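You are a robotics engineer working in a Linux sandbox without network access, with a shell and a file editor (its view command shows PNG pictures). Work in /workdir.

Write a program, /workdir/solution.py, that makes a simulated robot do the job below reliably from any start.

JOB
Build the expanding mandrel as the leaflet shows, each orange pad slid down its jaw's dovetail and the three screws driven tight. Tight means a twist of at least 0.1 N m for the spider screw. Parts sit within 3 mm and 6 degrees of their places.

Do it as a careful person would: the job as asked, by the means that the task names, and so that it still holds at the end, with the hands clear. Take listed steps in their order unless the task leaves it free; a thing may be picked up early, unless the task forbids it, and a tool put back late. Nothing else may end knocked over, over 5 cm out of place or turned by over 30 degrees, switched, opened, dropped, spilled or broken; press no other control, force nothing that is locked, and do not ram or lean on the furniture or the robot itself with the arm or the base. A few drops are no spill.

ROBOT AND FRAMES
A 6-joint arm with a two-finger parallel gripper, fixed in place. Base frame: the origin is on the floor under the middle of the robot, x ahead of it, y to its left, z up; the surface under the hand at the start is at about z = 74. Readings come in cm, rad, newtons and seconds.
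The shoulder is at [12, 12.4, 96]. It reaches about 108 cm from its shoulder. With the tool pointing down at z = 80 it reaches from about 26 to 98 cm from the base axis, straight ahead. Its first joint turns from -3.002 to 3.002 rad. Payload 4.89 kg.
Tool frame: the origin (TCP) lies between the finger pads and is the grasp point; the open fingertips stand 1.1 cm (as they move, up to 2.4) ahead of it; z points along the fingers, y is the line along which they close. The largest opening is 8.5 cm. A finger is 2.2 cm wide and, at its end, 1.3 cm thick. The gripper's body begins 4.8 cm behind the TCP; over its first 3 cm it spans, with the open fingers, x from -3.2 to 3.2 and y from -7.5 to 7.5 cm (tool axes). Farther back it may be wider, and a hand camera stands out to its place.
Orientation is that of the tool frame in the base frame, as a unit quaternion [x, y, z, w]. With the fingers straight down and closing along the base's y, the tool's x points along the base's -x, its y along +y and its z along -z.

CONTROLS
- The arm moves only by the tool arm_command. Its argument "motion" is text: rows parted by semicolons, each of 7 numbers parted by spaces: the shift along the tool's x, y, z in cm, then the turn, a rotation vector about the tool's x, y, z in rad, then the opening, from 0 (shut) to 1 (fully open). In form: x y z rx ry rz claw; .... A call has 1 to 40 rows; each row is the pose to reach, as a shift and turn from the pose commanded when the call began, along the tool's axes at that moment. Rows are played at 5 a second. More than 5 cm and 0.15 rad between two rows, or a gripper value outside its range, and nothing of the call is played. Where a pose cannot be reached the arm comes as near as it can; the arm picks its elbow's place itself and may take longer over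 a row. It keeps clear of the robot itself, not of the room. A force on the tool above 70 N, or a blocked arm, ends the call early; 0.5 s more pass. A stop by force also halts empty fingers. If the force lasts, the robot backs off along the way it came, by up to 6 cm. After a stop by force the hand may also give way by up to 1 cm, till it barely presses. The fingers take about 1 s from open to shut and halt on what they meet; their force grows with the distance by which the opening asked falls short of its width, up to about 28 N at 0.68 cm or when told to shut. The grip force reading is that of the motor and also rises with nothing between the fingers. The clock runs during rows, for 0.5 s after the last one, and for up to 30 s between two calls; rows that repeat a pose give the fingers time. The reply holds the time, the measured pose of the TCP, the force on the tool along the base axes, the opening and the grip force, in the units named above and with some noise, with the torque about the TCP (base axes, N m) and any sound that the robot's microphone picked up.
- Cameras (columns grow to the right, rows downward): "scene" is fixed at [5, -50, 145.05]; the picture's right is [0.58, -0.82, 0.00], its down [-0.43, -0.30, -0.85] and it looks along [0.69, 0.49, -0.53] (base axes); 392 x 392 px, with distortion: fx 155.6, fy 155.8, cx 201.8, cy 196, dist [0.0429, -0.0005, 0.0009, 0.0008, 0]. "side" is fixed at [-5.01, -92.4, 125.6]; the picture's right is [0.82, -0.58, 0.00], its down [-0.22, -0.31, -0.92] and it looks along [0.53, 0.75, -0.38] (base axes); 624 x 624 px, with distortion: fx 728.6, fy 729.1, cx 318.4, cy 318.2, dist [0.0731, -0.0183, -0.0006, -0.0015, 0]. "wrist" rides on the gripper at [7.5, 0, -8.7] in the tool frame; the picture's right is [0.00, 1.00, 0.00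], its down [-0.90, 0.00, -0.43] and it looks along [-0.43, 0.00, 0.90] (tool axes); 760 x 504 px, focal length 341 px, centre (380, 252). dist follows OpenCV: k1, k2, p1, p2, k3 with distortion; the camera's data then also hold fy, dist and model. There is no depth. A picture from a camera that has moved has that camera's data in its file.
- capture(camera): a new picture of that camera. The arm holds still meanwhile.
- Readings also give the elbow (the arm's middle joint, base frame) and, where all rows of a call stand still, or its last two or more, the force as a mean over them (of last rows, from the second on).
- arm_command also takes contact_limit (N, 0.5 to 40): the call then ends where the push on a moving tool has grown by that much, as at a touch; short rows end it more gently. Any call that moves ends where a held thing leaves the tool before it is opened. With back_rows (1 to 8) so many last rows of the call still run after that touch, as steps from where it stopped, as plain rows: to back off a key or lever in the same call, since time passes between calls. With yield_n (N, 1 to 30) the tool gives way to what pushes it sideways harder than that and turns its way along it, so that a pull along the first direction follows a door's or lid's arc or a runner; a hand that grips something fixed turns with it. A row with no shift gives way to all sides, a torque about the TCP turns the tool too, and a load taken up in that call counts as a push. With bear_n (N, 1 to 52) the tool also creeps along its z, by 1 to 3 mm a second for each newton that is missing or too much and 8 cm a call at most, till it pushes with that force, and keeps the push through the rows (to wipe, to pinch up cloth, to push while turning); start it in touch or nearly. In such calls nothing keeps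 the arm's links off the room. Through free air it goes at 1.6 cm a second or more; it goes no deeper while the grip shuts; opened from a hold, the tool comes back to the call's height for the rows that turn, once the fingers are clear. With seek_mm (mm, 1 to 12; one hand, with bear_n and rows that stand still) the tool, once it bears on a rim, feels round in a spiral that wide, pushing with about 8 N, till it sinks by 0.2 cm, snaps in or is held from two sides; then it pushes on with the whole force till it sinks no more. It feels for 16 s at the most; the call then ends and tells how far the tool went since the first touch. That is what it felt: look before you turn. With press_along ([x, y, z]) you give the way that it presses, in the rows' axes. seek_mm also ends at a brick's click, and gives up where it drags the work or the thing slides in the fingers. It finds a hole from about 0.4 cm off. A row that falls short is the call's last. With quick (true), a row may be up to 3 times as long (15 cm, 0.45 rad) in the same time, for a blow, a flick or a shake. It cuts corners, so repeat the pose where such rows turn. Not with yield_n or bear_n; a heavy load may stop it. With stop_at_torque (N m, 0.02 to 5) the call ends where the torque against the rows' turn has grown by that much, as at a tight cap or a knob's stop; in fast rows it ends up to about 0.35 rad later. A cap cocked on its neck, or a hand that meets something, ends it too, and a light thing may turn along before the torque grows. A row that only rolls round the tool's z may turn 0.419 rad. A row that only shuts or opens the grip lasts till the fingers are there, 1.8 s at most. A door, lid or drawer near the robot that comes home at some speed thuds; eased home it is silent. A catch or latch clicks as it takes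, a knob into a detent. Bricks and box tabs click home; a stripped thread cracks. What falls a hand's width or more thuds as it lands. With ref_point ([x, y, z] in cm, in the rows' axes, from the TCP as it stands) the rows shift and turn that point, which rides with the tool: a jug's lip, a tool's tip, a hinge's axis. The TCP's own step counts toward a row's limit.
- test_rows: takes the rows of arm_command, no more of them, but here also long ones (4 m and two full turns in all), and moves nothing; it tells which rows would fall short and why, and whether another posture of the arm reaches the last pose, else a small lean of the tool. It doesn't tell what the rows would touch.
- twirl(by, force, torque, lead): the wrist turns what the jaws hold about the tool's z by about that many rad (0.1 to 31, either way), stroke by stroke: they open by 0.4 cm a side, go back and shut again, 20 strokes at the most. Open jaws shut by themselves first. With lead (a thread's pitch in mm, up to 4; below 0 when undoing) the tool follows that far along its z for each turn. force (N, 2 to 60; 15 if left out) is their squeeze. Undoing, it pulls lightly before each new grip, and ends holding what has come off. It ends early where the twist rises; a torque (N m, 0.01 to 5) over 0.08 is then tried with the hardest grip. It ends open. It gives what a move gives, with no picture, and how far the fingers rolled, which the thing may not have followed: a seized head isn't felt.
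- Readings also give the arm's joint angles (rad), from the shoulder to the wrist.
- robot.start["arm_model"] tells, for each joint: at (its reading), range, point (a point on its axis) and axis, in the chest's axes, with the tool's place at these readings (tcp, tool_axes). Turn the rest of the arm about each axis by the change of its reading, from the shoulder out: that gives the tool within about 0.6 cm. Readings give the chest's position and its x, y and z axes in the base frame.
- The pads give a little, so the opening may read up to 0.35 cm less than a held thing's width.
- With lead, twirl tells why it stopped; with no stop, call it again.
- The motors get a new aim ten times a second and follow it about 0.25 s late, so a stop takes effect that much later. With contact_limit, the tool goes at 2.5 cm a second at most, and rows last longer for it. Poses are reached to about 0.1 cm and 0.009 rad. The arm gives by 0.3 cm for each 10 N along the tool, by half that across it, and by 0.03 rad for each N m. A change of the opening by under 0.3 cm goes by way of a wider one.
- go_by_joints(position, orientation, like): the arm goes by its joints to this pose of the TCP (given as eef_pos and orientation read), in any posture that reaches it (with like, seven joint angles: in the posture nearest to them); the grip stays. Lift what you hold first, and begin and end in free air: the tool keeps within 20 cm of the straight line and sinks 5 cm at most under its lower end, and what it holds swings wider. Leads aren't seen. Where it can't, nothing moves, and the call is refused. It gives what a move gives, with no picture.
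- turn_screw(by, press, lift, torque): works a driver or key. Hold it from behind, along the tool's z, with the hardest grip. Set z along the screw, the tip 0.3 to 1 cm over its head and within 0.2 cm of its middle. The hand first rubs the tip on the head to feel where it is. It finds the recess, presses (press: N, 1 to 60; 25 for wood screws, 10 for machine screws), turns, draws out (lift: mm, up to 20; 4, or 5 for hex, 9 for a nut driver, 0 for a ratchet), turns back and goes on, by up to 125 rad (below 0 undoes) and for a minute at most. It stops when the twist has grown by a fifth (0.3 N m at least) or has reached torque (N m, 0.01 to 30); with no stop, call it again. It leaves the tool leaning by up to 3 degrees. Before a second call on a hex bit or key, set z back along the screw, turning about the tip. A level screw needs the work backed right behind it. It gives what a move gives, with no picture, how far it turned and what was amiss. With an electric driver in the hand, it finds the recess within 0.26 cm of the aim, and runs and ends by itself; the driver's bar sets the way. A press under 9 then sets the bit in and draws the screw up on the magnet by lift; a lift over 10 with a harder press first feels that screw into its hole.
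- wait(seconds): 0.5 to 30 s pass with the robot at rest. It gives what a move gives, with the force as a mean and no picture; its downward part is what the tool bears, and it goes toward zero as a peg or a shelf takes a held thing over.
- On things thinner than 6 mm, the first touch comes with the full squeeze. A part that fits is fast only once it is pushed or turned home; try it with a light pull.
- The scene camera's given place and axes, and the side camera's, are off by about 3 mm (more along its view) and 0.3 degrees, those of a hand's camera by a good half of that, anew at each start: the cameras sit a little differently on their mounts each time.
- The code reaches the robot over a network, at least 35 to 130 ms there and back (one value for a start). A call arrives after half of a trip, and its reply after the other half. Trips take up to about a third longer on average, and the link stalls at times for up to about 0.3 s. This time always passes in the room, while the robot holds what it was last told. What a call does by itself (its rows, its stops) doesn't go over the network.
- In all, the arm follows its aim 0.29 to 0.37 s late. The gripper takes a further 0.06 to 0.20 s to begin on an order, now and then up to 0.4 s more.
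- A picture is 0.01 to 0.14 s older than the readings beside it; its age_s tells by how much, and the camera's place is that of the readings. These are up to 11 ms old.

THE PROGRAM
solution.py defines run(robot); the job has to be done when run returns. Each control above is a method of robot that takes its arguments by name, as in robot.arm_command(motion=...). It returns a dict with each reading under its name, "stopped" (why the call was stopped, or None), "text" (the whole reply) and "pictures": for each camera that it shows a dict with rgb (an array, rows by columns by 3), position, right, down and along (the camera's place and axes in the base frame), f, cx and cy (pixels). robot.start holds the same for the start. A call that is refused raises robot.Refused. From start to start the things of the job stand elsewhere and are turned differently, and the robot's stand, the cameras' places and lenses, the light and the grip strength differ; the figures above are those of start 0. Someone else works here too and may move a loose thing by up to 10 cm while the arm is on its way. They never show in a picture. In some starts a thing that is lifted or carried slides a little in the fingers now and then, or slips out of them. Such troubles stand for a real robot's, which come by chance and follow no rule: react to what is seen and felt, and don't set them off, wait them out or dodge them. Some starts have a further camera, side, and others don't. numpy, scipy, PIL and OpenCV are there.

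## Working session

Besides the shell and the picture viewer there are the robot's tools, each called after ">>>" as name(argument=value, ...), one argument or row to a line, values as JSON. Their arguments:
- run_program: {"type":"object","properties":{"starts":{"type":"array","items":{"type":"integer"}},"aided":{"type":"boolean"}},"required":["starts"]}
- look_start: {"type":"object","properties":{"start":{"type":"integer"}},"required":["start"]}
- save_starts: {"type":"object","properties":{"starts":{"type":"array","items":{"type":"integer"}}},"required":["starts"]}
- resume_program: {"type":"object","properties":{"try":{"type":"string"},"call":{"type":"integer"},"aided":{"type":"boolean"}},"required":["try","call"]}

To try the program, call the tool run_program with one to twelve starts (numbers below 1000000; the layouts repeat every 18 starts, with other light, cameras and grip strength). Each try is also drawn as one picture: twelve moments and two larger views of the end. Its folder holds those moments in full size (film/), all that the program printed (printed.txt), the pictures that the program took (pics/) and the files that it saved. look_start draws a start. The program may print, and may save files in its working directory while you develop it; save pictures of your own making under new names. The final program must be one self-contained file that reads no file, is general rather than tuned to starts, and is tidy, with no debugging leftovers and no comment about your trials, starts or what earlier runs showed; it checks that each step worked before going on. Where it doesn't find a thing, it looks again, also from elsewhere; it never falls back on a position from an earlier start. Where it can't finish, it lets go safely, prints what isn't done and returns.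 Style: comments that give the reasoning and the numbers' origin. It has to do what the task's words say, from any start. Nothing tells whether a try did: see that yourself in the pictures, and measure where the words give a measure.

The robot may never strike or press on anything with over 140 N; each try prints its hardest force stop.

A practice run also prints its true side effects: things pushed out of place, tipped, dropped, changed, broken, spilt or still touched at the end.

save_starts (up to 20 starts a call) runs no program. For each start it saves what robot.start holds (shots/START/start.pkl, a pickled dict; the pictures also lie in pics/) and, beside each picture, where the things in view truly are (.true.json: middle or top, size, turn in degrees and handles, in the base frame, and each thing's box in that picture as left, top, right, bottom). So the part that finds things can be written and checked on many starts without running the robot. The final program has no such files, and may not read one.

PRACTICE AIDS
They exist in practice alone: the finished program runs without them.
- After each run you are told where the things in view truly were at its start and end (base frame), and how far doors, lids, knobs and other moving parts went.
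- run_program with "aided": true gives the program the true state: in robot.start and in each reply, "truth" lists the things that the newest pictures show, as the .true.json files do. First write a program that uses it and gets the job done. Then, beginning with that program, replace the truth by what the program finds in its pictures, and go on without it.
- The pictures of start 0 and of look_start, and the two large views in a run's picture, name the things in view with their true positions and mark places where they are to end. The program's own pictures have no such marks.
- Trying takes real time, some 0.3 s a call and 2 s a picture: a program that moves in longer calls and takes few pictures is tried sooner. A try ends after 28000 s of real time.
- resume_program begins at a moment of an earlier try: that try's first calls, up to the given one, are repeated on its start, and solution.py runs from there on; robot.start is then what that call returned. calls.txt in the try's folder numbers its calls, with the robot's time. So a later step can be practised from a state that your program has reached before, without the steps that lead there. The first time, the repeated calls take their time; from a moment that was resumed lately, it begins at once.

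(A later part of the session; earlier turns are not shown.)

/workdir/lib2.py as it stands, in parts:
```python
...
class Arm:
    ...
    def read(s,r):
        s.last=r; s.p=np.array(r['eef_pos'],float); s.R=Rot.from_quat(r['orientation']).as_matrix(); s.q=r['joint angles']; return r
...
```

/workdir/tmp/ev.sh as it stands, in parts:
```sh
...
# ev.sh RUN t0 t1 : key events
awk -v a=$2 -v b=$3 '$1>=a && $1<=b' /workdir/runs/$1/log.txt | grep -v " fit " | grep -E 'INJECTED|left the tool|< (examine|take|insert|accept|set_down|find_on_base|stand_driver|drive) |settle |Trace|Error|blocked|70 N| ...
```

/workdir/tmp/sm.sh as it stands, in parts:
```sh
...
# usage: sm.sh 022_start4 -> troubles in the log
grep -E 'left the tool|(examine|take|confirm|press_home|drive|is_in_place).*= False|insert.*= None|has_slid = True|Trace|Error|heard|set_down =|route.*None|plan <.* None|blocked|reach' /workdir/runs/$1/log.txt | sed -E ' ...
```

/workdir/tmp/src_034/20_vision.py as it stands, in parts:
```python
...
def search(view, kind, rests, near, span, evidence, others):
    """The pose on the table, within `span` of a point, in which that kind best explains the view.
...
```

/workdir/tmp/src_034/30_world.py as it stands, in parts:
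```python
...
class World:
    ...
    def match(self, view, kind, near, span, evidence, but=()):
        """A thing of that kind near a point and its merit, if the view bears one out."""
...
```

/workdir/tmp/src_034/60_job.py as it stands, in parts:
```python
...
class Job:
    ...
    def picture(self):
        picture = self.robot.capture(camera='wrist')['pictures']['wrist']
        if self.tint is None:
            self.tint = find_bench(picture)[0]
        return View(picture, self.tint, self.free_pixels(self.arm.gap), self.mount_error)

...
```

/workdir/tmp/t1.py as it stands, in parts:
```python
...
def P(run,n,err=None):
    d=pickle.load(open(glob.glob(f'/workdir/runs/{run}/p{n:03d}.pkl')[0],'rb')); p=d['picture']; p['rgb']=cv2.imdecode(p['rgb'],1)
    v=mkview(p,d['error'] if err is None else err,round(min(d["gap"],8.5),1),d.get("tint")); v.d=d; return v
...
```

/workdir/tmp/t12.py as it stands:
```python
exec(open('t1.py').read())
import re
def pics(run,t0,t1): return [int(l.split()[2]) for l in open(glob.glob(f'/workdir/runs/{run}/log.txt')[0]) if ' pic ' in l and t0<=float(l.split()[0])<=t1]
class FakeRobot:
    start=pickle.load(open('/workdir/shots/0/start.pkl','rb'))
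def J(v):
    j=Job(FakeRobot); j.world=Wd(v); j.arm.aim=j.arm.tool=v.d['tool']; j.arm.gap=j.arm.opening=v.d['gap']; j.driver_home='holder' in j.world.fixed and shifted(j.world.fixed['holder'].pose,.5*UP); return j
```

>>> run_program(
  starts=[200,202,204,205,208,210,211,212,213,215,216,217],
  aided=true,
)

```text
start 200: the program ran to its end; ended at 1348 s after 522 calls; force stops 0; side effects: mandrel jaw0 on the floor; picture: runs/034_start200/film.png
truly, at the start (base frame, cm): mandrel jaw middle [62.5, 21.8, 76.1], turned 105.0 degrees; orange rubber pad middle [33.4, 54.4, 75.7], turned -152.0 degrees; mandrel jaw middle [89.0, 20.4, 76.1], turned 167.0 degrees; orange rubber pad middle [40.3, 45.1, 75.7], turned -142.0 degrees; mandrel jaw middle [80.1, 21.3, 76.1], turned 153.0 degrees; orange rubber pad middle [51.5, 51.0, 75.7], turned -18.0 degrees; mandrel jaw middle [80.7, 28.0, 76.1], turned 37.0 degrees; orange rubber pad middle [56.4, 62.7, 75.7], turned -98.0 degrees; mandrel jaw middle [82.3, 14.1, 76.1], turned -75.0 degrees; orange rubber pad middle [53.7, 28.8, 75.7], turned -88.0 degrees; mandrel jaw middle [103.2, 14.9, 76.1], turned -144.0 degrees; orange rubber pad middle [46.6, 55.4, 75.7], turned 170.0 degrees; green return spring middle [69.2, 50.0, 74.9], turned -40.0 degrees; white spreader cone middle [60.9, 47.4, 76.0], turned -179.0 degrees; blue retaining spider middle [56.4, 79.1, 74.9], turned -164.0 degrees; spider screw middle [70.2, 67.4, 74.9], turned -165.0 degrees
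truly, at the end (base frame, cm): mandrel jaw middle [57.3, -145.3, 2.1], turned -112.0 degrees; orange rubber pad middle [33.4, 54.4, 75.7], turned -152.0 degrees; mandrel jaw middle [71.7, 35.4, 78.7], turned 15.0 degrees; orange rubber pad middle [40.3, 45.1, 75.7], turned -142.0 degrees; mandrel jaw middle [60.8, 38.3, 78.7], turned 135.0 degrees; orange rubber pad middle [51.5, 51.0, 75.7], turned -18.0 degrees; mandrel jaw middle [67.1, 40.0, 78.7], turned 75.0 degrees; orange rubber pad middle [56.4, 62.7, 75.7], turned -98.0 degrees; mandrel jaw middle [70.0, 29.1, 78.7], turned -45.0 degrees; orange rubber pad middle [53.7, 28.8, 75.7], turned -88.0 degrees; mandrel jaw middle [63.7, 27.5, 78.7], turned -105.0 degrees; orange rubber pad middle [46.6, 55.4, 75.7], turned 170.0 degrees; green return spring middle [65.5, 33.6, 77.5], turned -45.0 degrees; white spreader cone middle [60.9, 47.4, 76.0], turned -179.0 degrees; blue retaining spider middle [56.4, 79.1, 74.9], turned -164.0 degrees; spider screw middle [70.2, 67.4, 74.9], turned -165.0 degrees
Stopped: a jaw is not to be found
Not done: 1 jaw(s) not fitted, 6 pad(s) not fitted, 1 cone(s) not fitted, 1 spider(s) not fitted, 3 screw(s) not fitted, 3 screw(s) not tight

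start 202: the program ran to its end; ended at 1286 s after 624 calls; force stops 0; side effects: none; picture: runs/034_start202/film.png
truly, at the start (base frame, cm): mandrel jaw middle [81.6, 0.2, 76.1], turned -44.0 degrees; orange rubber pad middle [62.5, 5.7, 75.7], turned 167.0 degrees; mandrel jaw middle [89.2, -3.7, 76.1], turned 73.0 degrees; orange rubber pad middle [30.5, 34.6, 75.7], turned -122.0 degrees; mandrel jaw middle [69.8, 4.5, 76.1], turned -98.0 degrees; orange rubber pad middle [41.7, 22.9, 75.7], turned 95.0 degrees; mandrel jaw middle [75.2, 17.4, 76.1], turned 54.0 degrees; orange rubber pad middle [63.6, 42.3, 75.7], turned 5.0 degrees; mandrel jaw middle [75.0, 3.4, 76.1], turned -111.0 degrees; orange rubber pad middle [31.6, 43.3, 75.7], turned -153.0 degrees; mandrel jaw middle [78.5, -11.5, 76.1], turned 24.0 degrees; orange rubber pad middle [56.6, 52.3, 75.7], turned 173.0 degrees; green return spring middle [50.7, 29.1, 74.9], turned 91.0 degrees; white spreader cone middle [51.6, 40.1, 76.0], turned -59.0 degrees; blue retaining spider middle [45.1, 56.2, 74.9], turned 175.0 degrees; spider screw middle [53.5, 9.4, 74.9], turned 121.0 degrees
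truly, at the end (base frame, cm): mandrel jaw middle [66.7, 20.4, 78.7], turned 15.0 degrees; orange rubber pad middle [58.3, 10.2, 79.1], turned -104.0 degrees; mandrel jaw middle [54.3, 17.1, 78.7], turned -165.0 degrees; orange rubber pad middle [69.2, 21.1, 79.1], turned 15.0 degrees; mandrel jaw middle [65.0, 14.1, 78.7], turned -45.0 degrees; orange rubber pad middle [54.2, 25.1, 79.1], turned 135.0 degrees; mandrel jaw middle [62.1, 24.9, 78.7], turned 75.0 degrees; orange rubber pad middle [66.8, 12.4, 79.1], turned -45.0 degrees; mandrel jaw middle [58.8, 12.5, 78.7], turned -104.0 degrees; orange rubber pad middle [51.9, 16.4, 79.1], turned -165.0 degrees; mandrel jaw middle [55.9, 23.3, 78.7], turned 135.0 degrees; orange rubber pad middle [62.8, 27.3, 79.1], turned 75.0 degrees; green return spring middle [60.4, 18.8, 77.5], turned 69.0 degrees; white spreader cone middle [60.4, 18.7, 80.4], turned -75.0 degrees; blue retaining spider middle [60.0, 20.4, 83.4], turned -165.0 degrees; spider screw middle [55.5, 13.7, 82.6], turned 77.0 degrees
The mandrel is built, its screws tight.

start 204: the program ran to its end; ended at 2006 s after 792 calls; force stops 0; side effects: none; picture: runs/034_start204/film.png
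truly, at the start (base frame, cm): mandrel jaw middle [85.9, 10.7, 76.1], turned -129.0 degrees; orange rubber pad middle [54.4, 32.3, 75.7], turned 17.0 degrees; mandrel jaw middle [77.3, 8.7, 76.1], turned 161.0 degrees; orange rubber pad middle [65.1, 56.6, 75.7], turned -175.0 degrees; mandrel jaw middle [85.2, 26.2, 76.1], turned 124.0 degrees; orange rubber pad middle [52.8, 41.6, 75.7], turned -13.0 degrees; mandrel jaw middle [95.8, -8.5, 76.1], turned -72.0 degrees; orange rubber pad middle [81.2, 18.6, 75.7], turned -5.0 degrees; mandrel jaw middle [85.7, -1.8, 76.1], turned 42.0 degrees; orange rubber pad middle [45.5, 38.7, 75.7], turned -68.0 degrees; mandrel jaw middle [93.2, 0.7, 76.1], turned -101.0 degrees; orange rubber pad middle [58.6, 20.3, 75.7], turned 133.0 degrees; green return spring middle [85.8, 17.5, 74.9], turned 127.0 degrees; white spreader cone middle [67.4, 41.7, 76.0], turned -56.0 degrees; blue retaining spider middle [51.2, 52.7, 74.9], turned -180.0 degrees; spider screw middle [61.4, 51.5, 74.9], turned 123.0 degrees
truly, at the end (base frame, cm): mandrel jaw middle [76.6, 25.4, 78.7], turned 15.0 degrees; orange rubber pad middle [64.0, 30.1, 79.1], turned 135.0 degrees; mandrel jaw middle [64.2, 22.1, 78.7], turned -165.0 degrees; orange rubber pad middle [72.7, 32.3, 79.1], turned 75.0 degrees; mandrel jaw middle [68.7, 17.4, 78.7], turned -105.0 degrees; orange rubber pad middle [61.7, 21.5, 79.1], turned -165.0 degrees; mandrel jaw middle [65.8, 28.3, 78.7], turned 135.0 degrees; orange rubber pad middle [76.7, 17.3, 79.1], turned -46.0 degrees; mandrel jaw middle [72.1, 29.9, 78.7], turned 75.0 degrees; orange rubber pad middle [68.0, 15.1, 79.1], turned -105.0 degrees; mandrel jaw middle [75.0, 19.1, 78.7], turned -46.0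 degrees; orange rubber pad middle [79.0, 26.1, 79.1], turned 15.0 degrees; green return spring middle [70.4, 23.7, 77.5], turned 151.0 degrees; white spreader cone middle [70.4, 23.7, 80.4], turned -71.0 degrees; blue retaining spider middle [70.0, 25.4, 83.4], turned -165.0 degrees; spider screw middle [68.6, 30.5, 82.6], turned 31.0 degrees
The mandrel is built, its screws tight.

start 205: the program ran to its end; ended at 1974 s after 899 calls; force stops 0; side effects: none; picture: runs/034_start205/film.png
truly, at the start (base frame, cm): mandrel jaw middle [99.1, 3.2, 76.1], turned -99.0 degrees; orange rubber pad middle [67.4, 5.7, 75.7], turned -25.0 degrees; mandrel jaw middle [100.4, -5.4, 76.1], turned -26.0 degrees; orange rubber pad middle [54.0, 25.9, 75.7], turned -71.0 degrees; mandrel jaw middle [82.3, -5.9, 76.1], turned 72.0 degrees; orange rubber pad middle [52.5, 33.3, 75.7], turned 53.0 degrees; mandrel jaw middle [95.9, 22.8, 76.1], turned -75.0 degrees; orange rubber pad middle [53.7, 20.3, 75.7], turned 1.0 degrees; mandrel jaw middle [84.9, 20.9, 76.1], turned 180.0 degrees; orange rubber pad middle [34.9, 43.7, 75.7], turned -27.0 degrees; mandrel jaw middle [76.7, 2.8, 76.1], turned 115.0 degrees; orange rubber pad middle [55.1, 47.9, 75.7], turned -9.0 degrees; green return spring middle [44.9, 34.1, 74.9], turned -28.0 degrees; white spreader cone middle [72.7, 44.2, 76.0], turned 1.0 degrees; blue retaining spider middle [43.9, 56.5, 74.9], turned -97.0 degrees; spider screw middle [76.2, 28.2, 74.4], turned -74.0 degrees
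truly, at the end (base frame, cm): mandrel jaw middle [72.0, 24.8, 78.7], turned 75.0 degrees; orange rubber pad middle [76.7, 12.4, 79.1], turned -46.0 degrees; mandrel jaw middle [76.6, 20.4, 78.7], turned 15.0 degrees; orange rubber pad middle [61.8, 16.3, 79.1], turned -163.0 degrees; mandrel jaw middle [74.9, 14.2, 78.7], turned -46.0 degrees; orange rubber pad middle [72.7, 27.2, 79.1], turned 75.0 degrees; mandrel jaw middle [68.8, 12.4, 78.7], turned -105.0 degrees; orange rubber pad middle [64.1, 24.9, 79.1], turned 135.0 degrees; mandrel jaw middle [64.2, 17.0, 78.7], turned -165.0 degrees; orange rubber pad middle [68.2, 10.1, 79.1], turned -105.0 degrees; mandrel jaw middle [65.9, 23.2, 78.7], turned 135.0 degrees; orange rubber pad middle [79.0, 20.9, 79.1], turned 15.0 degrees; green return spring middle [70.5, 18.7, 77.5], turned -46.0 degrees; white spreader cone middle [70.4, 18.7, 80.4], turned -11.0 degrees; blue retaining spider middle [70.0, 20.4, 83.4], turned -165.0 degrees; spider screw middle [77.2, 16.9, 82.6], turned -124.0 degrees
The mandrel is built, its screws tight.

start 208: the program ran to its end; ended at 1990 s after 788 calls; force stops 0; side effects: none; picture: runs/034_start208/film.png
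truly, at the start (base frame, cm): mandrel jaw middle [34.6, -64.8, 76.1], turned 118.0 degrees; orange rubber pad middle [32.1, -24.2, 75.7], turned 156.0 degrees; mandrel jaw middle [37.2, -56.8, 76.1], turned 82.0 degrees; orange rubber pad middle [40.4, -5.0, 75.7], turned -79.0 degrees; mandrel jaw middle [65.6, -54.5, 76.1], turned -152.0 degrees; orange rubber pad middle [46.5, 1.2, 75.7], turned -81.0 degrees; mandrel jaw middle [51.1, -40.7, 76.1], turned 171.0 degrees; orange rubber pad middle [50.0, -20.2, 75.7], turned 43.0 degrees; mandrel jaw middle [42.6, -47.5, 76.1], turned 177.0 degrees; orange rubber pad middle [34.1, -12.8, 75.7], turned 120.0 degrees; mandrel jaw middle [46.3, -63.2, 76.1], turned -157.0 degrees; orange rubber pad middle [55.9, -22.7, 75.7], turned -46.0 degrees; green return spring middle [61.3, -5.4, 74.9], turned 134.0 degrees; white spreader cone middle [53.8, -11.0, 76.0], turned -90.0 degrees; blue retaining spider middle [67.0, 8.3, 74.9], turned 130.0 degrees; spider screw middle [60.9, -40.5, 74.9], turned 168.0 degrees
truly, at the end (base frame, cm): mandrel jaw middle [36.2, -26.3, 78.7], turned 150.0 degrees; orange rubber pad middle [34.0, -25.1, 79.1], turned 150.0 degrees; mandrel jaw middle [41.8, -23.0, 78.7], turned 90.0 degrees; orange rubber pad middle [34.1, -34.0, 79.1], turned -150.0 degrees; mandrel jaw middle [47.3, -32.8, 78.7], turned -30.0 degrees; orange rubber pad middle [41.7, -38.4, 79.1], turned -90.0 degrees; mandrel jaw middle [41.7, -36.0, 78.7], turned -90.0 degrees; orange rubber pad middle [49.6, -25.1, 79.1], turned 30.0 degrees; mandrel jaw middle [47.4, -26.3, 78.7], turned 30.0 degrees; orange rubber pad middle [41.8, -20.6, 79.1], turned 90.0 degrees; mandrel jaw middle [36.3, -32.8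, 78.7], turned -150.0 degrees; orange rubber pad middle [49.6, -34.0, 79.1], turned -30.0 degrees; green return spring middle [41.9, -29.5, 77.5], turned 116.0 degrees; white spreader cone middle [41.8, -29.5, 80.4], turned -119.0 degrees; blue retaining spider middle [42.7, -31.1, 83.4], turned 31.0 degrees; spider screw middle [45.3, -35.6, 83.2], turned 172.0 degrees
Stopped: a screw is not to be found
Not done: 1 screw(s) not fitted, 3 screw(s) not tight

start 210: the program ran to its end; ended at 1052 s after 439 calls; force stops 0; side effects: mandrel jaw0 on the floor; picture: runs/034_start210/film.png
truly, at the start (base frame, cm): mandrel jaw middle [38.0, 20.7, 76.1], turned 87.0 degrees; orange rubber pad middle [42.2, 45.8, 75.7], turned 25.0 degrees; mandrel jaw middle [90.6, -14.4, 76.1], turned 12.0 degrees; orange rubber pad middle [41.2, 38.4, 75.7], turned -3.0 degrees; mandrel jaw middle [72.2, -14.6, 76.1], turned 162.0 degrees; orange rubber pad middle [33.2, 26.3, 75.7], turned 5.0 degrees; mandrel jaw middle [79.0, -9.0, 76.1], turned 80.0 degrees; orange rubber pad middle [70.4, 8.8, 75.7], turned -82.0 degrees; mandrel jaw middle [72.2, -3.0, 76.1], turned 125.0 degrees; orange rubber pad middle [30.5, 34.5, 75.7], turned -164.0 degrees; mandrel jaw middle [61.5, -3.0, 76.1], turned 59.0 degrees; orange rubber pad middle [59.5, 49.0, 75.7], turned -148.0 degrees; green return spring middle [59.4, 27.5, 74.9], turned 97.0 degrees; white spreader cone middle [54.9, 34.9, 76.0], turned 180.0 degrees; blue retaining spider middle [28.1, 51.3, 74.9], turned -125.0 degrees; spider screw middle [74.7, 2.6, 74.9], turned 70.0 degrees
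truly, at the end (base frame, cm): mandrel jaw middle [36.9, 13.2, 1.2], turned 166.0 degrees; orange rubber pad middle [42.2, 45.8, 75.7], turned 25.0 degrees; mandrel jaw middle [61.7, 15.3, 78.7], turned 15.0 degrees; orange rubber pad middle [41.2, 38.4, 75.7], turned -3.0 degrees; mandrel jaw middle [53.8, 7.5, 78.7], turned -105.0 degrees; orange rubber pad middle [33.2, 26.3, 75.7], turned 5.0 degrees; mandrel jaw middle [50.8, 18.2, 78.7], turned 135.0 degrees; orange rubber pad middle [70.4, 8.8, 75.7], turned -82.0 degrees; mandrel jaw middle [49.2, 12.0, 78.7], turned -165.0 degrees; orange rubber pad middle [30.5, 34.5, 75.7], turned -164.0 degrees; mandrel jaw middle [57.1, 19.9, 78.7], turned 75.0 degrees; orange rubber pad middle [59.5, 49.0, 75.7], turned -148.0 degrees; green return spring middle [55.4, 13.6, 77.5], turned 93.0 degrees; white spreader cone middle [54.9, 34.9, 76.0], turned 180.0 degrees; blue retaining spider middle [28.1, 51.3, 74.9], turned -125.0 degrees; spider screw middle [74.7, 2.6, 74.9], turned 70.0 degrees
Stopped: a jaw is not to be found
Not done: 1 jaw(s) not fitted, 6 pad(s) not fitted, 1 cone(s) not fitted, 1 spider(s) not fitted, 3 screw(s) not fitted, 3 screw(s) not tight

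start 211: the program ran to its end; ended at 1594 s after 696 calls; force stops 0; side effects: none; picture: runs/034_start211/film.png
truly, at the start (base frame, cm): mandrel jaw middle [13.6, 54.4, 76.1], turned 12.0 degrees; orange rubber pad middle [2.1, 59.6, 75.7], turned -136.0 degrees; mandrel jaw middle [59.1, 68.3, 76.1], turned 42.0 degrees; orange rubber pad middle [-3.1, 63.4, 75.7], turned 142.0 degrees; mandrel jaw middle [50.5, 88.3, 76.1], turned 171.0 degrees; orange rubber pad middle [-13.8, 70.7, 75.7], turned -63.0 degrees; mandrel jaw middle [52.9, 70.7, 76.1], turned 93.0 degrees; orange rubber pad middle [-18.5, 64.7, 75.7], turned -42.0 degrees; mandrel jaw middle [35.6, 56.6, 76.1], turned -48.0 degrees; orange rubber pad middle [-11.0, 58.4, 75.7], turned 31.0 degrees; mandrel jaw middle [43.4, 67.3, 76.1], turned -16.0 degrees; orange rubber pad middle [7.0, 60.9, 75.7], turned -125.0 degrees; green return spring middle [31.6, 77.8, 74.9], turned 153.0 degrees; white spreader cone middle [-1.7, 78.6, 76.0], turned -97.0 degrees; blue retaining spider middle [-23.5, 83.2, 74.9], turned 1.0 degrees; spider screw middle [29.8, 71.1, 74.9], turned -120.0 degrees
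truly, at the end (base frame, cm): mandrel jaw middle [22.2, 61.0, 78.7], turned -60.0 degrees; orange rubber pad middle [10.0, 66.4, 79.1], turned -180.0 degrees; mandrel jaw middle [15.7, 72.1, 78.7], turned 120.0 degrees; orange rubber pad middle [14.5, 74.3, 79.1], turned 120.0 degrees; mandrel jaw middle [12.4, 66.5, 78.7], turned -180.0 degrees; orange rubber pad middle [28.0, 66.6, 79.1], turned -1.0 degrees; mandrel jaw middle [22.1, 72.1, 78.7], turned 60.0 degrees; orange rubber pad middle [23.4, 74.2, 79.1], turned 60.0 degrees; mandrel jaw middle [15.7, 60.9, 78.7], turned -120.0 degrees; orange rubber pad middle [23.5, 58.7, 79.1], turned -59.0 degrees; mandrel jaw middle [25.4, 66.6, 78.7], turned 0.0 degrees; orange rubber pad middle [14.5, 58.7, 79.1], turned -120.0 degrees; green return spring middle [18.9, 66.5, 77.5], turned 151.0 degrees; white spreader cone middle [19.0, 66.6, 80.4], turned -126.0 degrees; blue retaining spider middle [18.8, 64.8, 83.4], turned -1.0 degrees; spider screw middle [25.0, 70.1, 83.2], turned -112.0 degrees
Stopped: the screws would not all be driven, and the driver put back
Not done: 3 screw(s) not tight

start 212: the program ran to its end; ended at 2702 s after 1049 calls; force stops 0; side effects: none; picture: runs/034_start212/film.png
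truly, at the start (base frame, cm): mandrel jaw middle [47.0, 72.2, 76.1], turned -115.0 degrees; orange rubber pad middle [11.1, 70.0, 75.7], turned 132.0 degrees; mandrel jaw middle [48.7, 94.0, 76.1], turned -98.0 degrees; orange rubber pad middle [2.4, 69.2, 75.7], turned -101.0 degrees; mandrel jaw middle [43.9, 77.8, 76.1], turned 17.0 degrees; orange rubber pad middle [-2.6, 63.9, 75.7], turned -66.0 degrees; mandrel jaw middle [18.4, 78.1, 76.1], turned -128.0 degrees; orange rubber pad middle [-11.4, 68.6, 75.7], turned -11.0 degrees; mandrel jaw middle [54.9, 68.2, 76.1], turned -71.0 degrees; orange rubber pad middle [15.2, 66.3, 75.7], turned 62.0 degrees; mandrel jaw middle [61.5, 59.9, 76.1], turned 168.0 degrees; orange rubber pad middle [-6.3, 73.3, 75.7], turned -91.0 degrees; green return spring middle [18.2, 57.1, 74.9], turned -52.0 degrees; white spreader cone middle [12.8, 85.6, 76.0], turned -19.0 degrees; blue retaining spider middle [-11.7, 93.0, 74.9], turned -29.0 degrees; spider screw middle [-4.3, 83.1, 74.9], turned -132.0 degrees
truly, at the end (base frame, cm): mandrel jaw middle [32.7, 75.7, 78.7], turned 60.0 degrees; orange rubber pad middle [25.0, 77.8, 79.1], turned 121.0 degrees; mandrel jaw middle [32.7, 64.5, 78.7], turned -60.0 degrees; orange rubber pad middle [25.0, 62.5, 79.1], turned -120.0 degrees; mandrel jaw middle [36.0, 70.1, 78.7], turned 0.0 degrees; orange rubber pad middle [33.9, 77.9, 79.1], turned 60.0 degrees; mandrel jaw middle [23.0, 70.1, 78.7], turned 180.0 degrees; orange rubber pad middle [38.5, 70.1, 79.1], turned 0.0 degrees; mandrel jaw middle [26.3, 64.6, 78.7], turned -120.0 degrees; orange rubber pad middle [20.4, 70.1, 79.1], turned 180.0 degrees; mandrel jaw middle [26.2, 75.7, 78.7], turned 120.0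 degrees; orange rubber pad middle [33.9, 62.3, 79.1], turned -59.0 degrees; green return spring middle [29.4, 70.1, 77.5], turned -49.0 degrees; white spreader cone middle [29.5, 70.1, 80.4], turned -48.0 degrees; blue retaining spider middle [28.0, 71.0, 83.4], turned -120.0 degrees; spider screw middle [23.4, 73.6, 83.2], turned -155.0 degrees
                                            ~~~~~~~^^^^^^
  File "solution.py", line 1559, in go
    self.arm.travel(corners)
    ~~~~~~~~~~~~~~~^^^^^^^^^
  File "solution.py", line 1180, in travel
    if not self.play(poses[:count]):
           ~~~~~~~~~^^^^^^^^^^^^^^^
  File "solution.py", line 2326, in _pi
    return _p2(self, poses, **o)
  File "solution.py", line 2256, in _p
    if self.reply['t'] - self.robot.start['t'] > _LIMIT: raise RuntimeError('dev time limit')
                                                         ^^^^^^^^^^^^^^^^^^^^^^^^^^^^^^^^^^^^
RuntimeError: dev time limit

start 213: the program ran to its end; ended at 1854 s after 890 calls; force stops 0; side effects: none; picture: runs/034_start213/film.png
truly, at the start (base frame, cm): mandrel jaw middle [82.0, 14.7, 76.1], turned -175.0 degrees; orange rubber pad middle [56.1, 31.6, 75.7], turned -135.0 degrees; mandrel jaw middle [89.4, 11.1, 76.1], turned -101.0 degrees; orange rubber pad middle [46.5, 53.9, 75.7], turned -29.0 degrees; mandrel jaw middle [82.4, 9.0, 76.1], turned -36.0 degrees; orange rubber pad middle [35.9, 53.4, 75.7], turned -6.0 degrees; mandrel jaw middle [68.4, 15.7, 76.1], turned 136.0 degrees; orange rubber pad middle [75.1, 14.2, 75.7], turned 156.0 degrees; mandrel jaw middle [108.6, 12.0, 76.1], turned -126.0 degrees; orange rubber pad middle [48.5, 38.2, 75.7], turned -108.0 degrees; mandrel jaw middle [95.2,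 7.6, 76.1], turned -86.0 degrees; orange rubber pad middle [49.6, 61.5, 75.7], turned -39.0 degrees; green return spring middle [84.2, 22.4, 74.9], turned -178.0 degrees; white spreader cone middle [64.5, 50.6, 76.0], turned -28.0 degrees; blue retaining spider middle [64.6, 70.2, 74.9], turned -157.0 degrees; spider screw middle [61.3, 23.0, 74.9], turned 155.0 degrees
truly, at the end (base frame, cm): mandrel jaw middle [72.1, 35.0, 78.7], turned 75.0 degrees; orange rubber pad middle [76.9, 22.3, 79.1], turned -45.0 degrees; mandrel jaw middle [68.8, 22.5, 78.7], turned -104.0 degrees; orange rubber pad middle [72.8, 37.5, 79.1], turned 75.0 degrees; mandrel jaw middle [75.0, 24.2, 78.7], turned -45.0 degrees; orange rubber pad middle [79.1, 31.0, 79.1], turned 15.0 degrees; mandrel jaw middle [64.1, 27.1, 78.7], turned -165.0 degrees; orange rubber pad middle [68.2, 20.0, 79.1], turned -105.0 degrees; mandrel jaw middle [65.9, 33.3, 78.7], turned 135.0 degrees; orange rubber pad middle [64.2, 35.1, 79.1], turned 135.0 degrees; mandrel jaw middle [76.7, 30.4, 78.7], turned 15.0 degrees; orange rubber pad middle [61.8, 26.5, 79.1], turned -165.0 degrees; green return spring middle [70.4, 28.7, 77.5], turned 155.0 degrees; white spreader cone middle [70.4, 28.8, 80.4], turned -43.0 degrees; blue retaining spider middle [69.9, 30.4, 83.4], turned -165.0 degrees; spider screw middle [65.5, 23.8, 82.6], turned 72.0 degrees
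The mandrel is built, its screws tight.

start 215: the program ran to its end; ended at 1829 s after 710 calls; force stops 0; side effects: none; picture: runs/034_start215/film.png
truly, at the start (base frame, cm): mandrel jaw middle [88.0, 3.4, 76.1], turned -163.0 degrees; orange rubber pad middle [55.2, 24.3, 75.7], turned -152.0 degrees; mandrel jaw middle [72.2, -1.6, 76.1], turned -100.0 degrees; orange rubber pad middle [38.4, 33.6, 75.7], turned 175.0 degrees; mandrel jaw middle [91.1, -18.6, 76.1], turned -113.0 degrees; orange rubber pad middle [68.5, 27.2, 75.7], turned -117.0 degrees; mandrel jaw middle [65.3, 3.0, 76.1], turned -28.0 degrees; orange rubber pad middle [56.9, 31.2, 75.7], turned -71.0 degrees; mandrel jaw middle [81.5, -10.1, 76.1], turned -49.0 degrees; orange rubber pad middle [45.7, 26.9, 75.7], turned 115.0 degrees; mandrel jaw middle [86.8, 10.6, 76.1], turned -16.0 degrees; orange rubber pad middle [37.3, 41.1, 75.7], turned -136.0 degrees; green return spring middle [74.4, 25.3, 74.9], turned -104.0 degrees; white spreader cone middle [71.9, 37.3, 76.0], turned 82.0 degrees; blue retaining spider middle [54.8, 52.7, 74.9], turned -56.0 degrees; spider screw middle [90.2, -8.4, 74.9], turned -80.0 degrees
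truly, at the end (base frame, cm): mandrel jaw middle [75.0, 9.2, 78.7], turned -44.0 degrees; orange rubber pad middle [61.8, 11.3, 79.1], turned -164.0 degrees; mandrel jaw middle [69.6, 7.2, 79.0], turned -104.0 degrees; orange rubber pad middle [76.8, 7.5, 79.2], turned -42.0 degrees; mandrel jaw middle [72.1, 19.9, 78.7], turned 75.0 degrees; orange rubber pad middle [72.7, 22.4, 79.1], turned 75.0 degrees; mandrel jaw middle [65.9, 18.2, 78.7], turned 135.0 degrees; orange rubber pad middle [69.2, 4.8, 79.4], turned -105.0 degrees; mandrel jaw middle [64.2, 12.0, 78.7], turned -165.0 degrees; orange rubber pad middle [64.0, 20.0, 79.1], turned 135.0 degrees; mandrel jaw middle [76.6, 15.4, 78.7], turned 15.0 degrees; orange rubber pad middle [79.1, 16.0, 79.1], turned 15.0 degrees; green return spring middle [70.4, 13.8, 77.5], turned -118.0 degrees; white spreader cone middle [70.4, 13.7, 80.4], turned 66.0 degrees; blue retaining spider middle [69.1, 12.4, 83.4], turned -45.0 degrees; spider screw middle [68.6, 20.5, 83.2], turned -159.0 degrees
Stopped: a driver is not to be found
Not done: 3 screw(s) not tight, the driver is not in its block

start 216: the program ran to its end; ended at 1226 s after 480 calls; force stops 0; side effects: none; picture: runs/034_start216/film.png
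truly, at the start (base frame, cm): mandrel jaw middle [62.1, -6.8, 76.1], turned 103.0 degrees; orange rubber pad middle [40.0, 8.4, 75.7], turned 31.0 degrees; mandrel jaw middle [40.7, -27.0, 76.1], turned 172.0 degrees; orange rubber pad middle [55.1, -2.5, 75.7], turned 75.0 degrees; mandrel jaw middle [50.9, -51.8, 76.1], turned -58.0 degrees; orange rubber pad middle [39.7, 26.4, 75.7], turned 118.0 degrees; mandrel jaw middle [38.5, -6.4, 76.1], turned 158.0 degrees; orange rubber pad middle [50.5, 3.5, 75.7], turned -75.0 degrees; mandrel jaw middle [58.8, -41.4, 76.1], turned 122.0 degrees; orange rubber pad middle [46.7, 9.6, 75.7], turned -1.0 degrees; mandrel jaw middle [49.0, -42.9, 76.1], turned 83.0 degrees; orange rubber pad middle [56.7, 10.5, 75.7], turned -132.0 degrees; green return spring middle [46.7, -1.3, 74.9], turned 112.0 degrees; white spreader cone middle [68.8, 1.8, 76.0], turned 140.0 degrees; blue retaining spider middle [53.9, 24.3, 74.9], turned 46.0 degrees; spider screw middle [41.1, 1.1, 74.9], turned -79.0 degrees
truly, at the end (base frame, cm): mandrel jaw middle [48.8, -9.0, 78.7], turned 90.0 degrees; orange rubber pad middle [40.0, 8.4, 75.7], turned 31.0 degrees; mandrel jaw middle [43.3, -18.6, 78.7], turned -150.0 degrees; orange rubber pad middle [55.1, -2.5, 75.7], turned 75.0 degrees; mandrel jaw middle [48.9, -21.7, 78.7], turned -90.0 degrees; orange rubber pad middle [39.7, 26.4, 75.7], turned 118.0 degrees; mandrel jaw middle [15.7, 9.8, 6.7], turned 173.0 degrees; orange rubber pad middle [50.5, 3.5, 75.7], turned -75.0 degrees; mandrel jaw middle [43.4, -12.2, 78.7], turned 150.0 degrees; orange rubber pad middle [46.7, 9.6, 75.7], turned -1.0 degrees; mandrel jaw middle [54.5, -18.6, 78.7], turned -30.0 degrees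; orange rubber pad middle [56.7, 10.5, 75.7], turned -132.0 degrees; green return spring middle [49.0, -15.4, 77.5], turned 86.0 degrees; white spreader cone middle [68.8, 1.8, 76.0], turned 140.0 degrees; blue retaining spider middle [53.9, 24.3, 74.9], turned 46.0 degrees; spider screw middle [41.1, 1.1, 74.9], turned -79.0 degrees
Stopped: a jaw is not to be found
Not done: 1 jaw(s) not fitted, 6 pad(s) not fitted, 1 cone(s) not fitted, 1 spider(s) not fitted, 3 screw(s) not fitted, 3 screw(s) not tight

start 217: the program ran to its end; ended at 1634 s after 661 calls; force stops 0; side effects: none; picture: runs/034_start217/film.png
truly, at the start (base frame, cm): mandrel jaw middle [73.1, 17.1, 76.1], turned -112.0 degrees; orange rubber pad middle [47.5, 18.0, 75.7], turned -43.0 degrees; mandrel jaw middle [81.4, 22.7, 76.1], turned -133.0 degrees; orange rubber pad middle [38.0, 29.5, 75.7], turned 158.0 degrees; mandrel jaw middle [92.3, -9.0, 76.1], turned 126.0 degrees; orange rubber pad middle [40.0, 41.6, 75.7], turned -107.0 degrees; mandrel jaw middle [70.7, 4.0, 76.1], turned -53.0 degrees; orange rubber pad middle [41.4, 52.7, 75.7], turned -149.0 degrees; mandrel jaw middle [80.5, -0.1, 76.1], turned -158.0 degrees; orange rubber pad middle [64.4, 39.9, 75.7], turned -5.0 degrees; mandrel jaw middle [56.6, 5.3, 76.1], turned -23.0 degrees; orange rubber pad middle [27.0, 45.0, 75.7], turned 49.0 degrees; green return spring middle [47.5, 29.5, 74.9], turned -77.0 degrees; white spreader cone middle [51.3, 41.7, 76.0], turned -55.0 degrees; blue retaining spider middle [57.5, 60.7, 74.9], turned 89.0 degrees; spider screw middle [75.8, -4.3, 74.9], turned 88.0 degrees
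truly, at the end (base frame, cm): mandrel jaw middle [64.9, 14.2, 78.7], turned -45.0 degrees; orange rubber pad middle [69.1, 21.0, 79.1], turned 15.0 degrees; mandrel jaw middle [54.2, 17.1, 78.7], turned -165.0 degrees; orange rubber pad middle [54.2, 25.1, 79.1], turned 135.0 degrees; mandrel jaw middle [55.9, 23.3, 78.7], turned 135.0 degrees; orange rubber pad middle [58.3, 10.1, 79.1], turned -105.0 degrees; mandrel jaw middle [66.7, 20.4, 78.7], turned 15.0 degrees; orange rubber pad middle [51.7, 16.4, 79.1], turned -165.0 degrees; mandrel jaw middle [62.1, 24.9, 78.7], turned 75.0 degrees; orange rubber pad middle [66.7, 12.4, 79.1], turned -45.0 degrees; mandrel jaw middle [58.8, 12.5, 78.7], turned -105.0 degrees; orange rubber pad middle [62.8, 27.3, 79.1], turned 75.0 degrees; green return spring middle [60.4, 18.7, 77.5], turned -93.0 degrees; white spreader cone middle [60.5, 18.7, 80.4], turned -73.0 degrees; blue retaining spider middle [62.1, 18.3, 83.4], turned 75.0 degrees; spider screw middle [67.2, 16.9, 82.6], turned 168.0 degrees
The mandrel is built, its screws tight.
```

```bash
cd /workdir; for s in 200 210 216; do echo == $s; grep -B6 -A1 -E 'left the tool' runs/034_start$s/log.txt | grep -E 'left the|take|plan|heard|thud' | sed -E 's/ +/ /g; s/stopped in row [0-9]+: //' | cut -c1-150; done; cat tmp/ev.sh
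```

```text
== 200
 127 plan <jaw [62.55 21.75 74. ] y105.3 r0 s14> Plan(jaw cost0.0 open3.7 pitch0.0) 0.1s
 138 < take Plan(jaw cost0.0 open3.7 pitch0.0) = True
 143 stop [62.06 22.7 89.03] INJECTED left the tool jaw
 381 < take Plan(jaw cost2.5 open3.0 pitch-0.6) = True
 391 stop [73.14 16.91 96.79] INJECTED left the tool jaw
 466 plan <jaw [103.25 14.83 74. ] y-143.8 r0 s15> Plan(jaw cost0.8 open3.7 pitch0.4) 0.1s
 478 < take Plan(jaw cost0.8 open3.7 pitch0.4) = True
 480 stop [102.81 14.49 84.48] INJECTED left the tool jaw
== 210
 210 plan <jaw [38. 20.66 74. ] y86.9 r0 s13> Plan(jaw cost0.1 open3.7 pitch0.0) 0.1s
 222 < take Plan(jaw cost0.1 open3.7 pitch0.0) = True
 226 stop [47.19 19.13 86.18] INJECTED left the tool jaw
 264 plan <jaw [72.25 -3.01 74. ] y124.9 r0 s13> Plan(jaw cost0.0 open3.7 pitch0.0) 0.1s
 278 < take Plan(jaw cost0.0 open3.7 pitch0.0) = True
 282 stop [72.3 -3.16 85.33] INJECTED left the tool jaw
== 216
 170 plan <jaw [38.52 -6.28 74. ] y157.7 r0 s13> Plan(jaw cost0.0 open3.7 pitch0.0) 0.1s
 192 < take Plan(jaw cost0.0 open3.7 pitch0.0) = True
 198 stop [ 43.48 -18.49 91.91] INJECTED left the tool jaw
 352 plan <jaw [ 49. -42.88 74. ] y82.7 r0 s15> Plan(jaw cost0.0 open3.7 pitch0.0) 0.1s
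 364 < take Plan(jaw cost0.0 open3.7 pitch0.0) = True
 370 stop [ 53.88 -26.58 89.06] INJECTED left the tool jaw
#!/bin/sh
# ev.sh RUN t0 t1 : key events
awk -v a=$2 -v b=$3 '$1>=a && $1<=b' /workdir/runs/$1/log.txt | grep -v " fit " | grep -E 'INJECTED|left the tool|< (examine|take|insert|accept|set_down|find_on_base|stand_driver|drive) |settle |Trace|Error|blocked|70 N|plan <' | sed -E 's/ +/ /g; s/stopped in row [0-9]+: //; s/; the comm.*//; s/cost[0-9.]+ //; s/ s[0-9]+>/>/g; s/< //' | cut -c1-${4:-100}
```

```bash
cd /workdir; cat > tmp/t66.py <<'EOF'
import glob,re,numpy as np
from collections import Counter
rows=[];lifts=Counter();runs=0;per=[]
for f in sorted(glob.glob('/workdir/runs/0[23]*/log.txt')):
    L=open(f).read().split('\n'); tk=None; n=0; nl=0
    for i,l in enumerate(L):
        m=re.match(r'\s*(\d+)\s+< take Plan\((\w+).*pitch(\S+)\) = True',l)
        if m: tk=(int(m.group(1)),m.group(2),m.group(3)); lifts[m.group(2)]+=1; nl+=1
        if 'left the tool' in l and 'INJECTED' not in l and tk:
            t=int(l.split()[0]); p=np.array(re.search(r'stop \[(.*?)\]',l).group(1).split(),float); n+=1
            rows.append('%s %s p%s dt%d z%.0f'%(f.split('/')[-2].replace('_start',':'),tk[1],tk[2],t-tk[0],p[2]))
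    if nl>=15: per.append(n)
print(lifts); print('; '.join(rows)); print(Counter(per))
EOF
python3 tmp/t66.py
```

```text
Counter({'jaw': 636, 'pad': 418, 'screw': 211, 'driver': 80, 'spring': 79, 'spider': 66, 'cone': 62})
020:0 jaw p0.0 dt7 z92; 020:0 jaw p0.0 dt3 z85; 020:0 jaw p0.0 dt5 z98; 020:0 jaw p0.0 dt2 z85; 021:12 pad p0.0 dt3 z84; 021:12 screw p0.0 dt3 z82; 022:10 jaw p0.0 dt3 z84; 025:11 pad p0.0 dt3 z84; 025:11 pad p0.0 dt2 z83; 025:11 pad p0.0 dt6 z89; 025:16 jaw p0.0 dt5 z92; 025:16 pad p0.0 dt3 z84; 025:17 jaw p0.0 dt5 z89; 025:17 jaw p0.3 dt3 z83; 025:5 jaw p0.0 dt5 z92; 025:5 pad p0.0 dt5 z87; 027:13 spider p0.0 dt5 z88; 028:10 jaw p0.0 dt5 z104; 028:13 jaw p0.0 dt2 z85; 028:14 jaw p0.0 dt7 z92; 028:14 pad p0.0 dt5 z89; 028:19 screw p0.0 dt5 z88; 030:32 jaw p0.0 dt5 z86; 030:32 jaw p0.0 dt2 z83; 030:37 jaw p0.0 dt5 z89; 030:37 jaw p0.8 dt2 z81; 032:110 jaw p-0.6 dt8 z92; 032:115 jaw p0.2 dt2 z85; 032:115 jaw p0.0 dt3 z85; 032:115 jaw p-0.8 dt3 z83; 032:115 cone p0.0 dt2 z84; 032:118 jaw p0.0 dt6 z92; 033:132 jaw p0.0 dt5 z86; 033:132 jaw p0.0 dt4 z85; 033:137 jaw p0.0 dt5 z89; 033:137 jaw p0.0 dt4 z85; 033:138 jaw p0.0 dt3 z84; 033:139 cone p0.0 dt4 z85; 033:141 jaw p0.0 dt7 z92; 033:142 spring p0.0 dt4 z83; 033:142 jaw p0.0 dt61 z81; 033:145 jaw p0.0 dt3 z85; 034:205 jaw p0.6 dt12 z81; 034:205 pad p0.8 dt4 z86; 034:208 jaw p0.0 dt3 z85; 034:208 jaw p0.2 dt6 z89; 034:212 jaw p0.8 dt7 z86; 034:213 cone p0.0 dt3 z85
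Counter({0: 37, 2: 10, 1: 10, 4: 2, 3: 1})
```

```bash
cd /workdir; for s in 208 211 215 212; do echo == $s; grep -E 'left the tool' runs/034_start$s/log.txt | sed -E 's/ +/ /g; s/stopped in row [0-9]+: //; s/goal.*//; s/left the tool//' | cut -c1-60 | tr '\n' ';'; echo; done; echo; tmp/ev.sh 034_start211 1080 1400 110 | tail -n 32
```

```text
== 208
 182 stop [ 42.75 -47.55 85.3 ] ; 468 stop [ 39.27 -53.23 91.97] INJECTED  jaw; 548 stop [ 52.4 -64.76 88.98] ; 1108 stop [ 34.79 -29.67 88.2 ] INJECTED  screw;
== 211
 465 stop [50.45 87.6 89.4 ] INJECTED  jaw; 1279 stop [46.54 68.16 82.89] INJECTED  driver;
== 215
 436 stop [80.44 -2.97 91.97] INJECTED  jaw; 708 stop [56.82 31.28 83. ] INJECTED  pad; 1175 stop [90.11 -8.49 83.69] INJECTED  screw; 1372 stop [ 65.33 8.6 105.26] INJECTED  driver;
== 212
 239 stop [43.7 77.78 84.6 ] INJECTED  jaw; 340 stop [46.86 72.23 89.72] INJECTED  jaw; 496 stop [32.41 64.57 88.94] INJECTED  jaw; 594 stop [37.57 64.8 86.29] INJECTED  jaw; 835 stop [45.26 78.22 87.56] INJECTED  jaw; 960 stop [49.3 62.31 86.13] ;

 1098 take Plan(spider open4.8 pitch0.0) = True
 1120 insert [18.96 66.48 82.48] = 0.07
 1128 accept <spider [19.04 66.39 82.48] y30.3 r0> True = True
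 1130 examine <screw [29.9 71.02 74. ] y-9.9 r0> = True
 1130 plan <screw [29.9 71.02 74. ] y-9.9 r0> Plan(screw open2.4 pitch-0.1) 1.3s
 1144 take Plan(screw open2.4 pitch-0.1) = True
 1157 insert [25.02 69.98 82.3 ] = 0.03
 1163 accept <screw [25. 69.92 82.3 ] y-0.5 r0> True = True
 1166 examine <screw [13.6 78.14 74. ] y11.0 r0> = True
 1166 plan <screw [13.6 78.14 74. ] y11.0 r0> Plan(screw open2.4 pitch0.0) 1.1s
 1178 take Plan(screw open2.4 pitch0.0) = True
 1191 insert [12.89 69.98 82.3 ] = 0.11
 1198 accept <screw [13.01 69.86 82.3 ] y-8.8 r0> True = True
 1201 examine <screw [29.98 56.43 74. ] y3.6 r0> = True
 1201 plan <screw [29.98 56.43 74. ] y3.6 r0> Plan(screw open2.4 pitch0.0) 0.9s
 1216 take Plan(screw open2.4 pitch0.0) = True
 1234 insert [18.96 59.48 82.3 ] = 0.08
 1240 accept <screw [18.93 59.47 82.3 ] y-5.4 r0> True = True
 1257 settle True <driver [29.93 77.8 76.2 ] y-29.9 r1> tilt 90 [39.44 72.33 76.7 ] 7s []
 1257 examine <driver [29.93 77.8 76.2 ] y-29.9 r1> = True
 1257 plan <driver [29.93 77.8 76.2 ] y-29.9 r1> Plan(driver open5.5 pitch-0.8) 0.0s
 1276 take Plan(driver open5.5 pitch-0.8) = True
 1279 stop [46.54 68.16 82.89] INJECTED left the tool driver
 1303 settle True <driver [61.5 63.76 76.2 ] y159.2 r1> tilt 90 [51.24 67.65 76.7 ] 7s []
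 1303 examine <driver [61.5 63.76 76.2 ] y159.2 r1> = True
 1303 plan <driver [61.5 63.76 76.2 ] y159.2 r1> Plan(driver open5.5 pitch-0.1) 0.8s
 1331 take Plan(driver open5.5 pitch-0.1) = True
 1360 insert [39.97 81.51 74.5 ] = -0.46
 1366 stand_driver = None
 1366 plan <driver [39.97 81.51 74.5 ] y90.2 r0> Plan(driver open5.5 pitch0.1) 0.2s
 1384 take Plan(driver open5.5 pitch0.1) = False
 1390 plan <driver [39.97 81.49 74.5 ] y89.9 r0> Plan(driver open5.5 pitch0.1) 0.2s
```

```bash
cd /workdir; awk '$1>=1328 && $1<=1420' runs/034_start211/log.txt | sed -E 's/ +/ /g; s/stopped in row [0-9]+: //' | cut -c1-170; tmp/ev.sh 034_start211 250 470 110 | grep -v accept | tail -22
```

```text
 1331 < take Plan(driver cost1.3 open5.5 pitch-0.1) = True
 1360 < insert [39.97 81.51 74.5 ] = -0.46
 1364 stop [39.96 80.75 92.68] goal [39.97 80.75 92.77] [0.0, -1.0, 0.0] gap 4.64 ['heard: thud']
 1366 < stand_driver = None
 1366 plan <driver [39.97 81.51 74.5 ] y90.2 r0 s0> Plan(driver cost0.2 open5.5 pitch0.1) 0.2s
 1384 < take Plan(driver cost0.2 open5.5 pitch0.1) = False
 1386 pic 110 [40.23 73.53 97.13] [-1.57 0.36]
 1390 pic 111 [26.94 81.63 93.41] [-3.14 0.7 ]
 1390 fit measure_holder <holder [39.97 81.48 74. ] y89.9 r0 s4> moved [ 0.01 -0.03 0. ] 0.3deg sup 0.81
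 1390 fit measure_holder <holder [39.97 81.49 74. ] y89.9 r0 s4> moved [0. 0. 0.] 0.0deg sup 0.81
 1390 plan <driver [39.97 81.49 74.5 ] y89.9 r0 s0> Plan(driver cost0.3 open5.5 pitch0.1) 0.2s
 1410 < take Plan(driver cost0.3 open5.5 pitch0.1) = False
 1413 pic 112 [40.13 73.38 97.12] [-1.57 0.35]
 1417 pic 113 [26.99 81.61 93.43] [-3.14 0.7 ]
 1417 fit measure_holder <holder [39.97 81.48 74. ] y90.0 r0 s4> moved [-0.01 -0.01 0. ] 0.1deg sup 0.82
 1417 fit measure_holder <holder [39.97 81.48 74. ] y90.1 r0 s4> moved [0. 0. 0.] 0.0deg sup 0.82
 1417 plan <driver [39.97 81.48 74.5 ] y90.1 r0 s0> Plan(driver cost0.3 open5.5 pitch-0.1) 0.1s
 264 take Plan(jaw open3.0 pitch0.0) = True
 294 insert [25.39 66.48 76.6 ] = 0.00
 303 examine <jaw [43.02 62.18 74. ] y-59.9 r0> = True
 303 plan <jaw [43.02 62.18 74. ] y-59.9 r0> Plan(jaw open3.7 pitch0.0) 0.1s
 316 take Plan(jaw open3.7 pitch0.0) = True
 334 insert [15.74 60.91 76.6 ] = -0.00
 345 examine <jaw [53. 70.62 74. ] y93.6 r0> = True
 345 plan <jaw [53. 70.62 74. ] y93.6 r0> Plan(jaw open3.7 pitch0.0) 0.1s
 355 take Plan(jaw open3.7 pitch0.0) = True
 380 insert [22.17 72.05 76.6 ] = 0.14
 393 examine <jaw [50.47 88.25 74. ] y173.1 r0> = True
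 393 plan <jaw [50.47 88.25 74. ] y173.1 r0> None 0.1s
 396 examine <jaw [59.16 68.23 74. ] y41.8 r0> = True
 396 plan <jaw [59.16 68.23 74. ] y41.8 r0> Plan(jaw open3.7 pitch0.0) 0.0s
 409 take Plan(jaw open3.7 pitch0.0) = True
 432 insert [15.74 72.05 76.6 ] = 0.04
 444 examine <jaw [50.5 88.24 74. ] y172.9 r0> = True
 444 plan <jaw [50.5 88.24 74. ] y172.9 r0> None 0.1s
 444 plan <jaw [50.5 88.24 74. ] y172.9 r0> Plan(jaw open5.4 pitch0.4) 1.0s
 462 take Plan(jaw open5.4 pitch0.4) = True
 465 stop [50.45 87.6 89.4 ] INJECTED left the tool jaw
```

```bash
cd /workdir/tmp; cat > v1.py <<'EOF'
exec(open('t12.py').read())
run=sys.argv[1]; ims=[cv2.resize(P(run,int(n)).picture['rgb'],None,fx=.66,fy=.66,interpolation=cv2.INTER_AREA) for n in sys.argv[2:]]
while len(ims)%3: ims.append(ims[0]*0)
cv2.imwrite('a.png',np.vstack([np.hstack(ims[i:i+3]) for i in range(0,len(ims),3)])[...,::-1])
EOF
grep -E ' pic 10[4-9]' ../runs/034_start211/log.txt; python3 v1.py 034_start211 106 107 108 109 110 111; ../tmp/ev.sh 034_start211 466 640 110 | grep -v accept | tail -22
```

```text
 1288    pic 104 [ 30.12  81.56 108.73] [3.14 0.35]
 1290    pic 105 [32.56 81.94 97.29] [2.62 0.  ]
 1295    pic 106 [47.78 69.33 99.2 ] [ 2.62 -0.  ]
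 1299    pic 107 [ 47.68  63.82 105.29] [-2.09  0.01]
 1303    pic 108 [52.59 66.48 99.24] [-0.52  0.  ]
 1323     pic 109 [44.12 70.29 82.27] [-0.36 -0.1 ]
 496 find_on_base = None
 519 settle True <jaw [39.1 87.04 75.18] y-6.9 r1> tilt 90 [39.35 89.13 75.18] 16s [([39.3, 89.1, 75.2], 90, -
 519 examine <jaw [39.1 87.04 75.18] y-6.9 r1> = True
 519 plan <jaw [39.1 87.04 75.18] y-6.9 r1> None 2.1s
 519 plan <jaw [39.1 87.04 75.18] y-6.9 r1> None 1.6s
 519 plan <jaw [39.1 87.04 75.18] y-6.9 r1> None 1.5s
 519 plan <jaw [39.1 87.04 75.18] y-6.9 r1> None 1.3s
 519 plan <jaw [39.1 87.04 75.18] y-6.9 r1> None 1.6s
 519 plan <jaw [39.1 87.04 75.18] y-6.9 r1> Plan(jaw open5.4 pitch0.2) 0.4s
 519 plan <driver [39.97 81.51 74.5 ] y90.2 r0> Plan(driver open5.5 pitch0.7) 0.2s
 561 take Plan(driver open5.5 pitch0.7) = True
 583 set_down = <driver [30.5 77.49 76.2 ] y-30.0 r1>
 592 settle True <jaw [39.13 87.05 75.18] y-7.3 r1> tilt 90 [39.39 89.13 75.18] 14s [([39.3, 89.1, 75.2], 90, 
 592 examine <jaw [39.13 87.05 75.18] y-7.3 r1> = True
 592 plan <jaw [39.13 87.05 75.18] y-7.3 r1> None 2.9s
 592 plan <jaw [39.13 87.05 75.18] y-7.3 r1> Plan(jaw open5.4 pitch0.2) 0.6s
 620 take Plan(jaw open5.4 pitch0.2) = True
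 638 set_down = <jaw [40.05 58.18 75.18] y30.0 r1>
```

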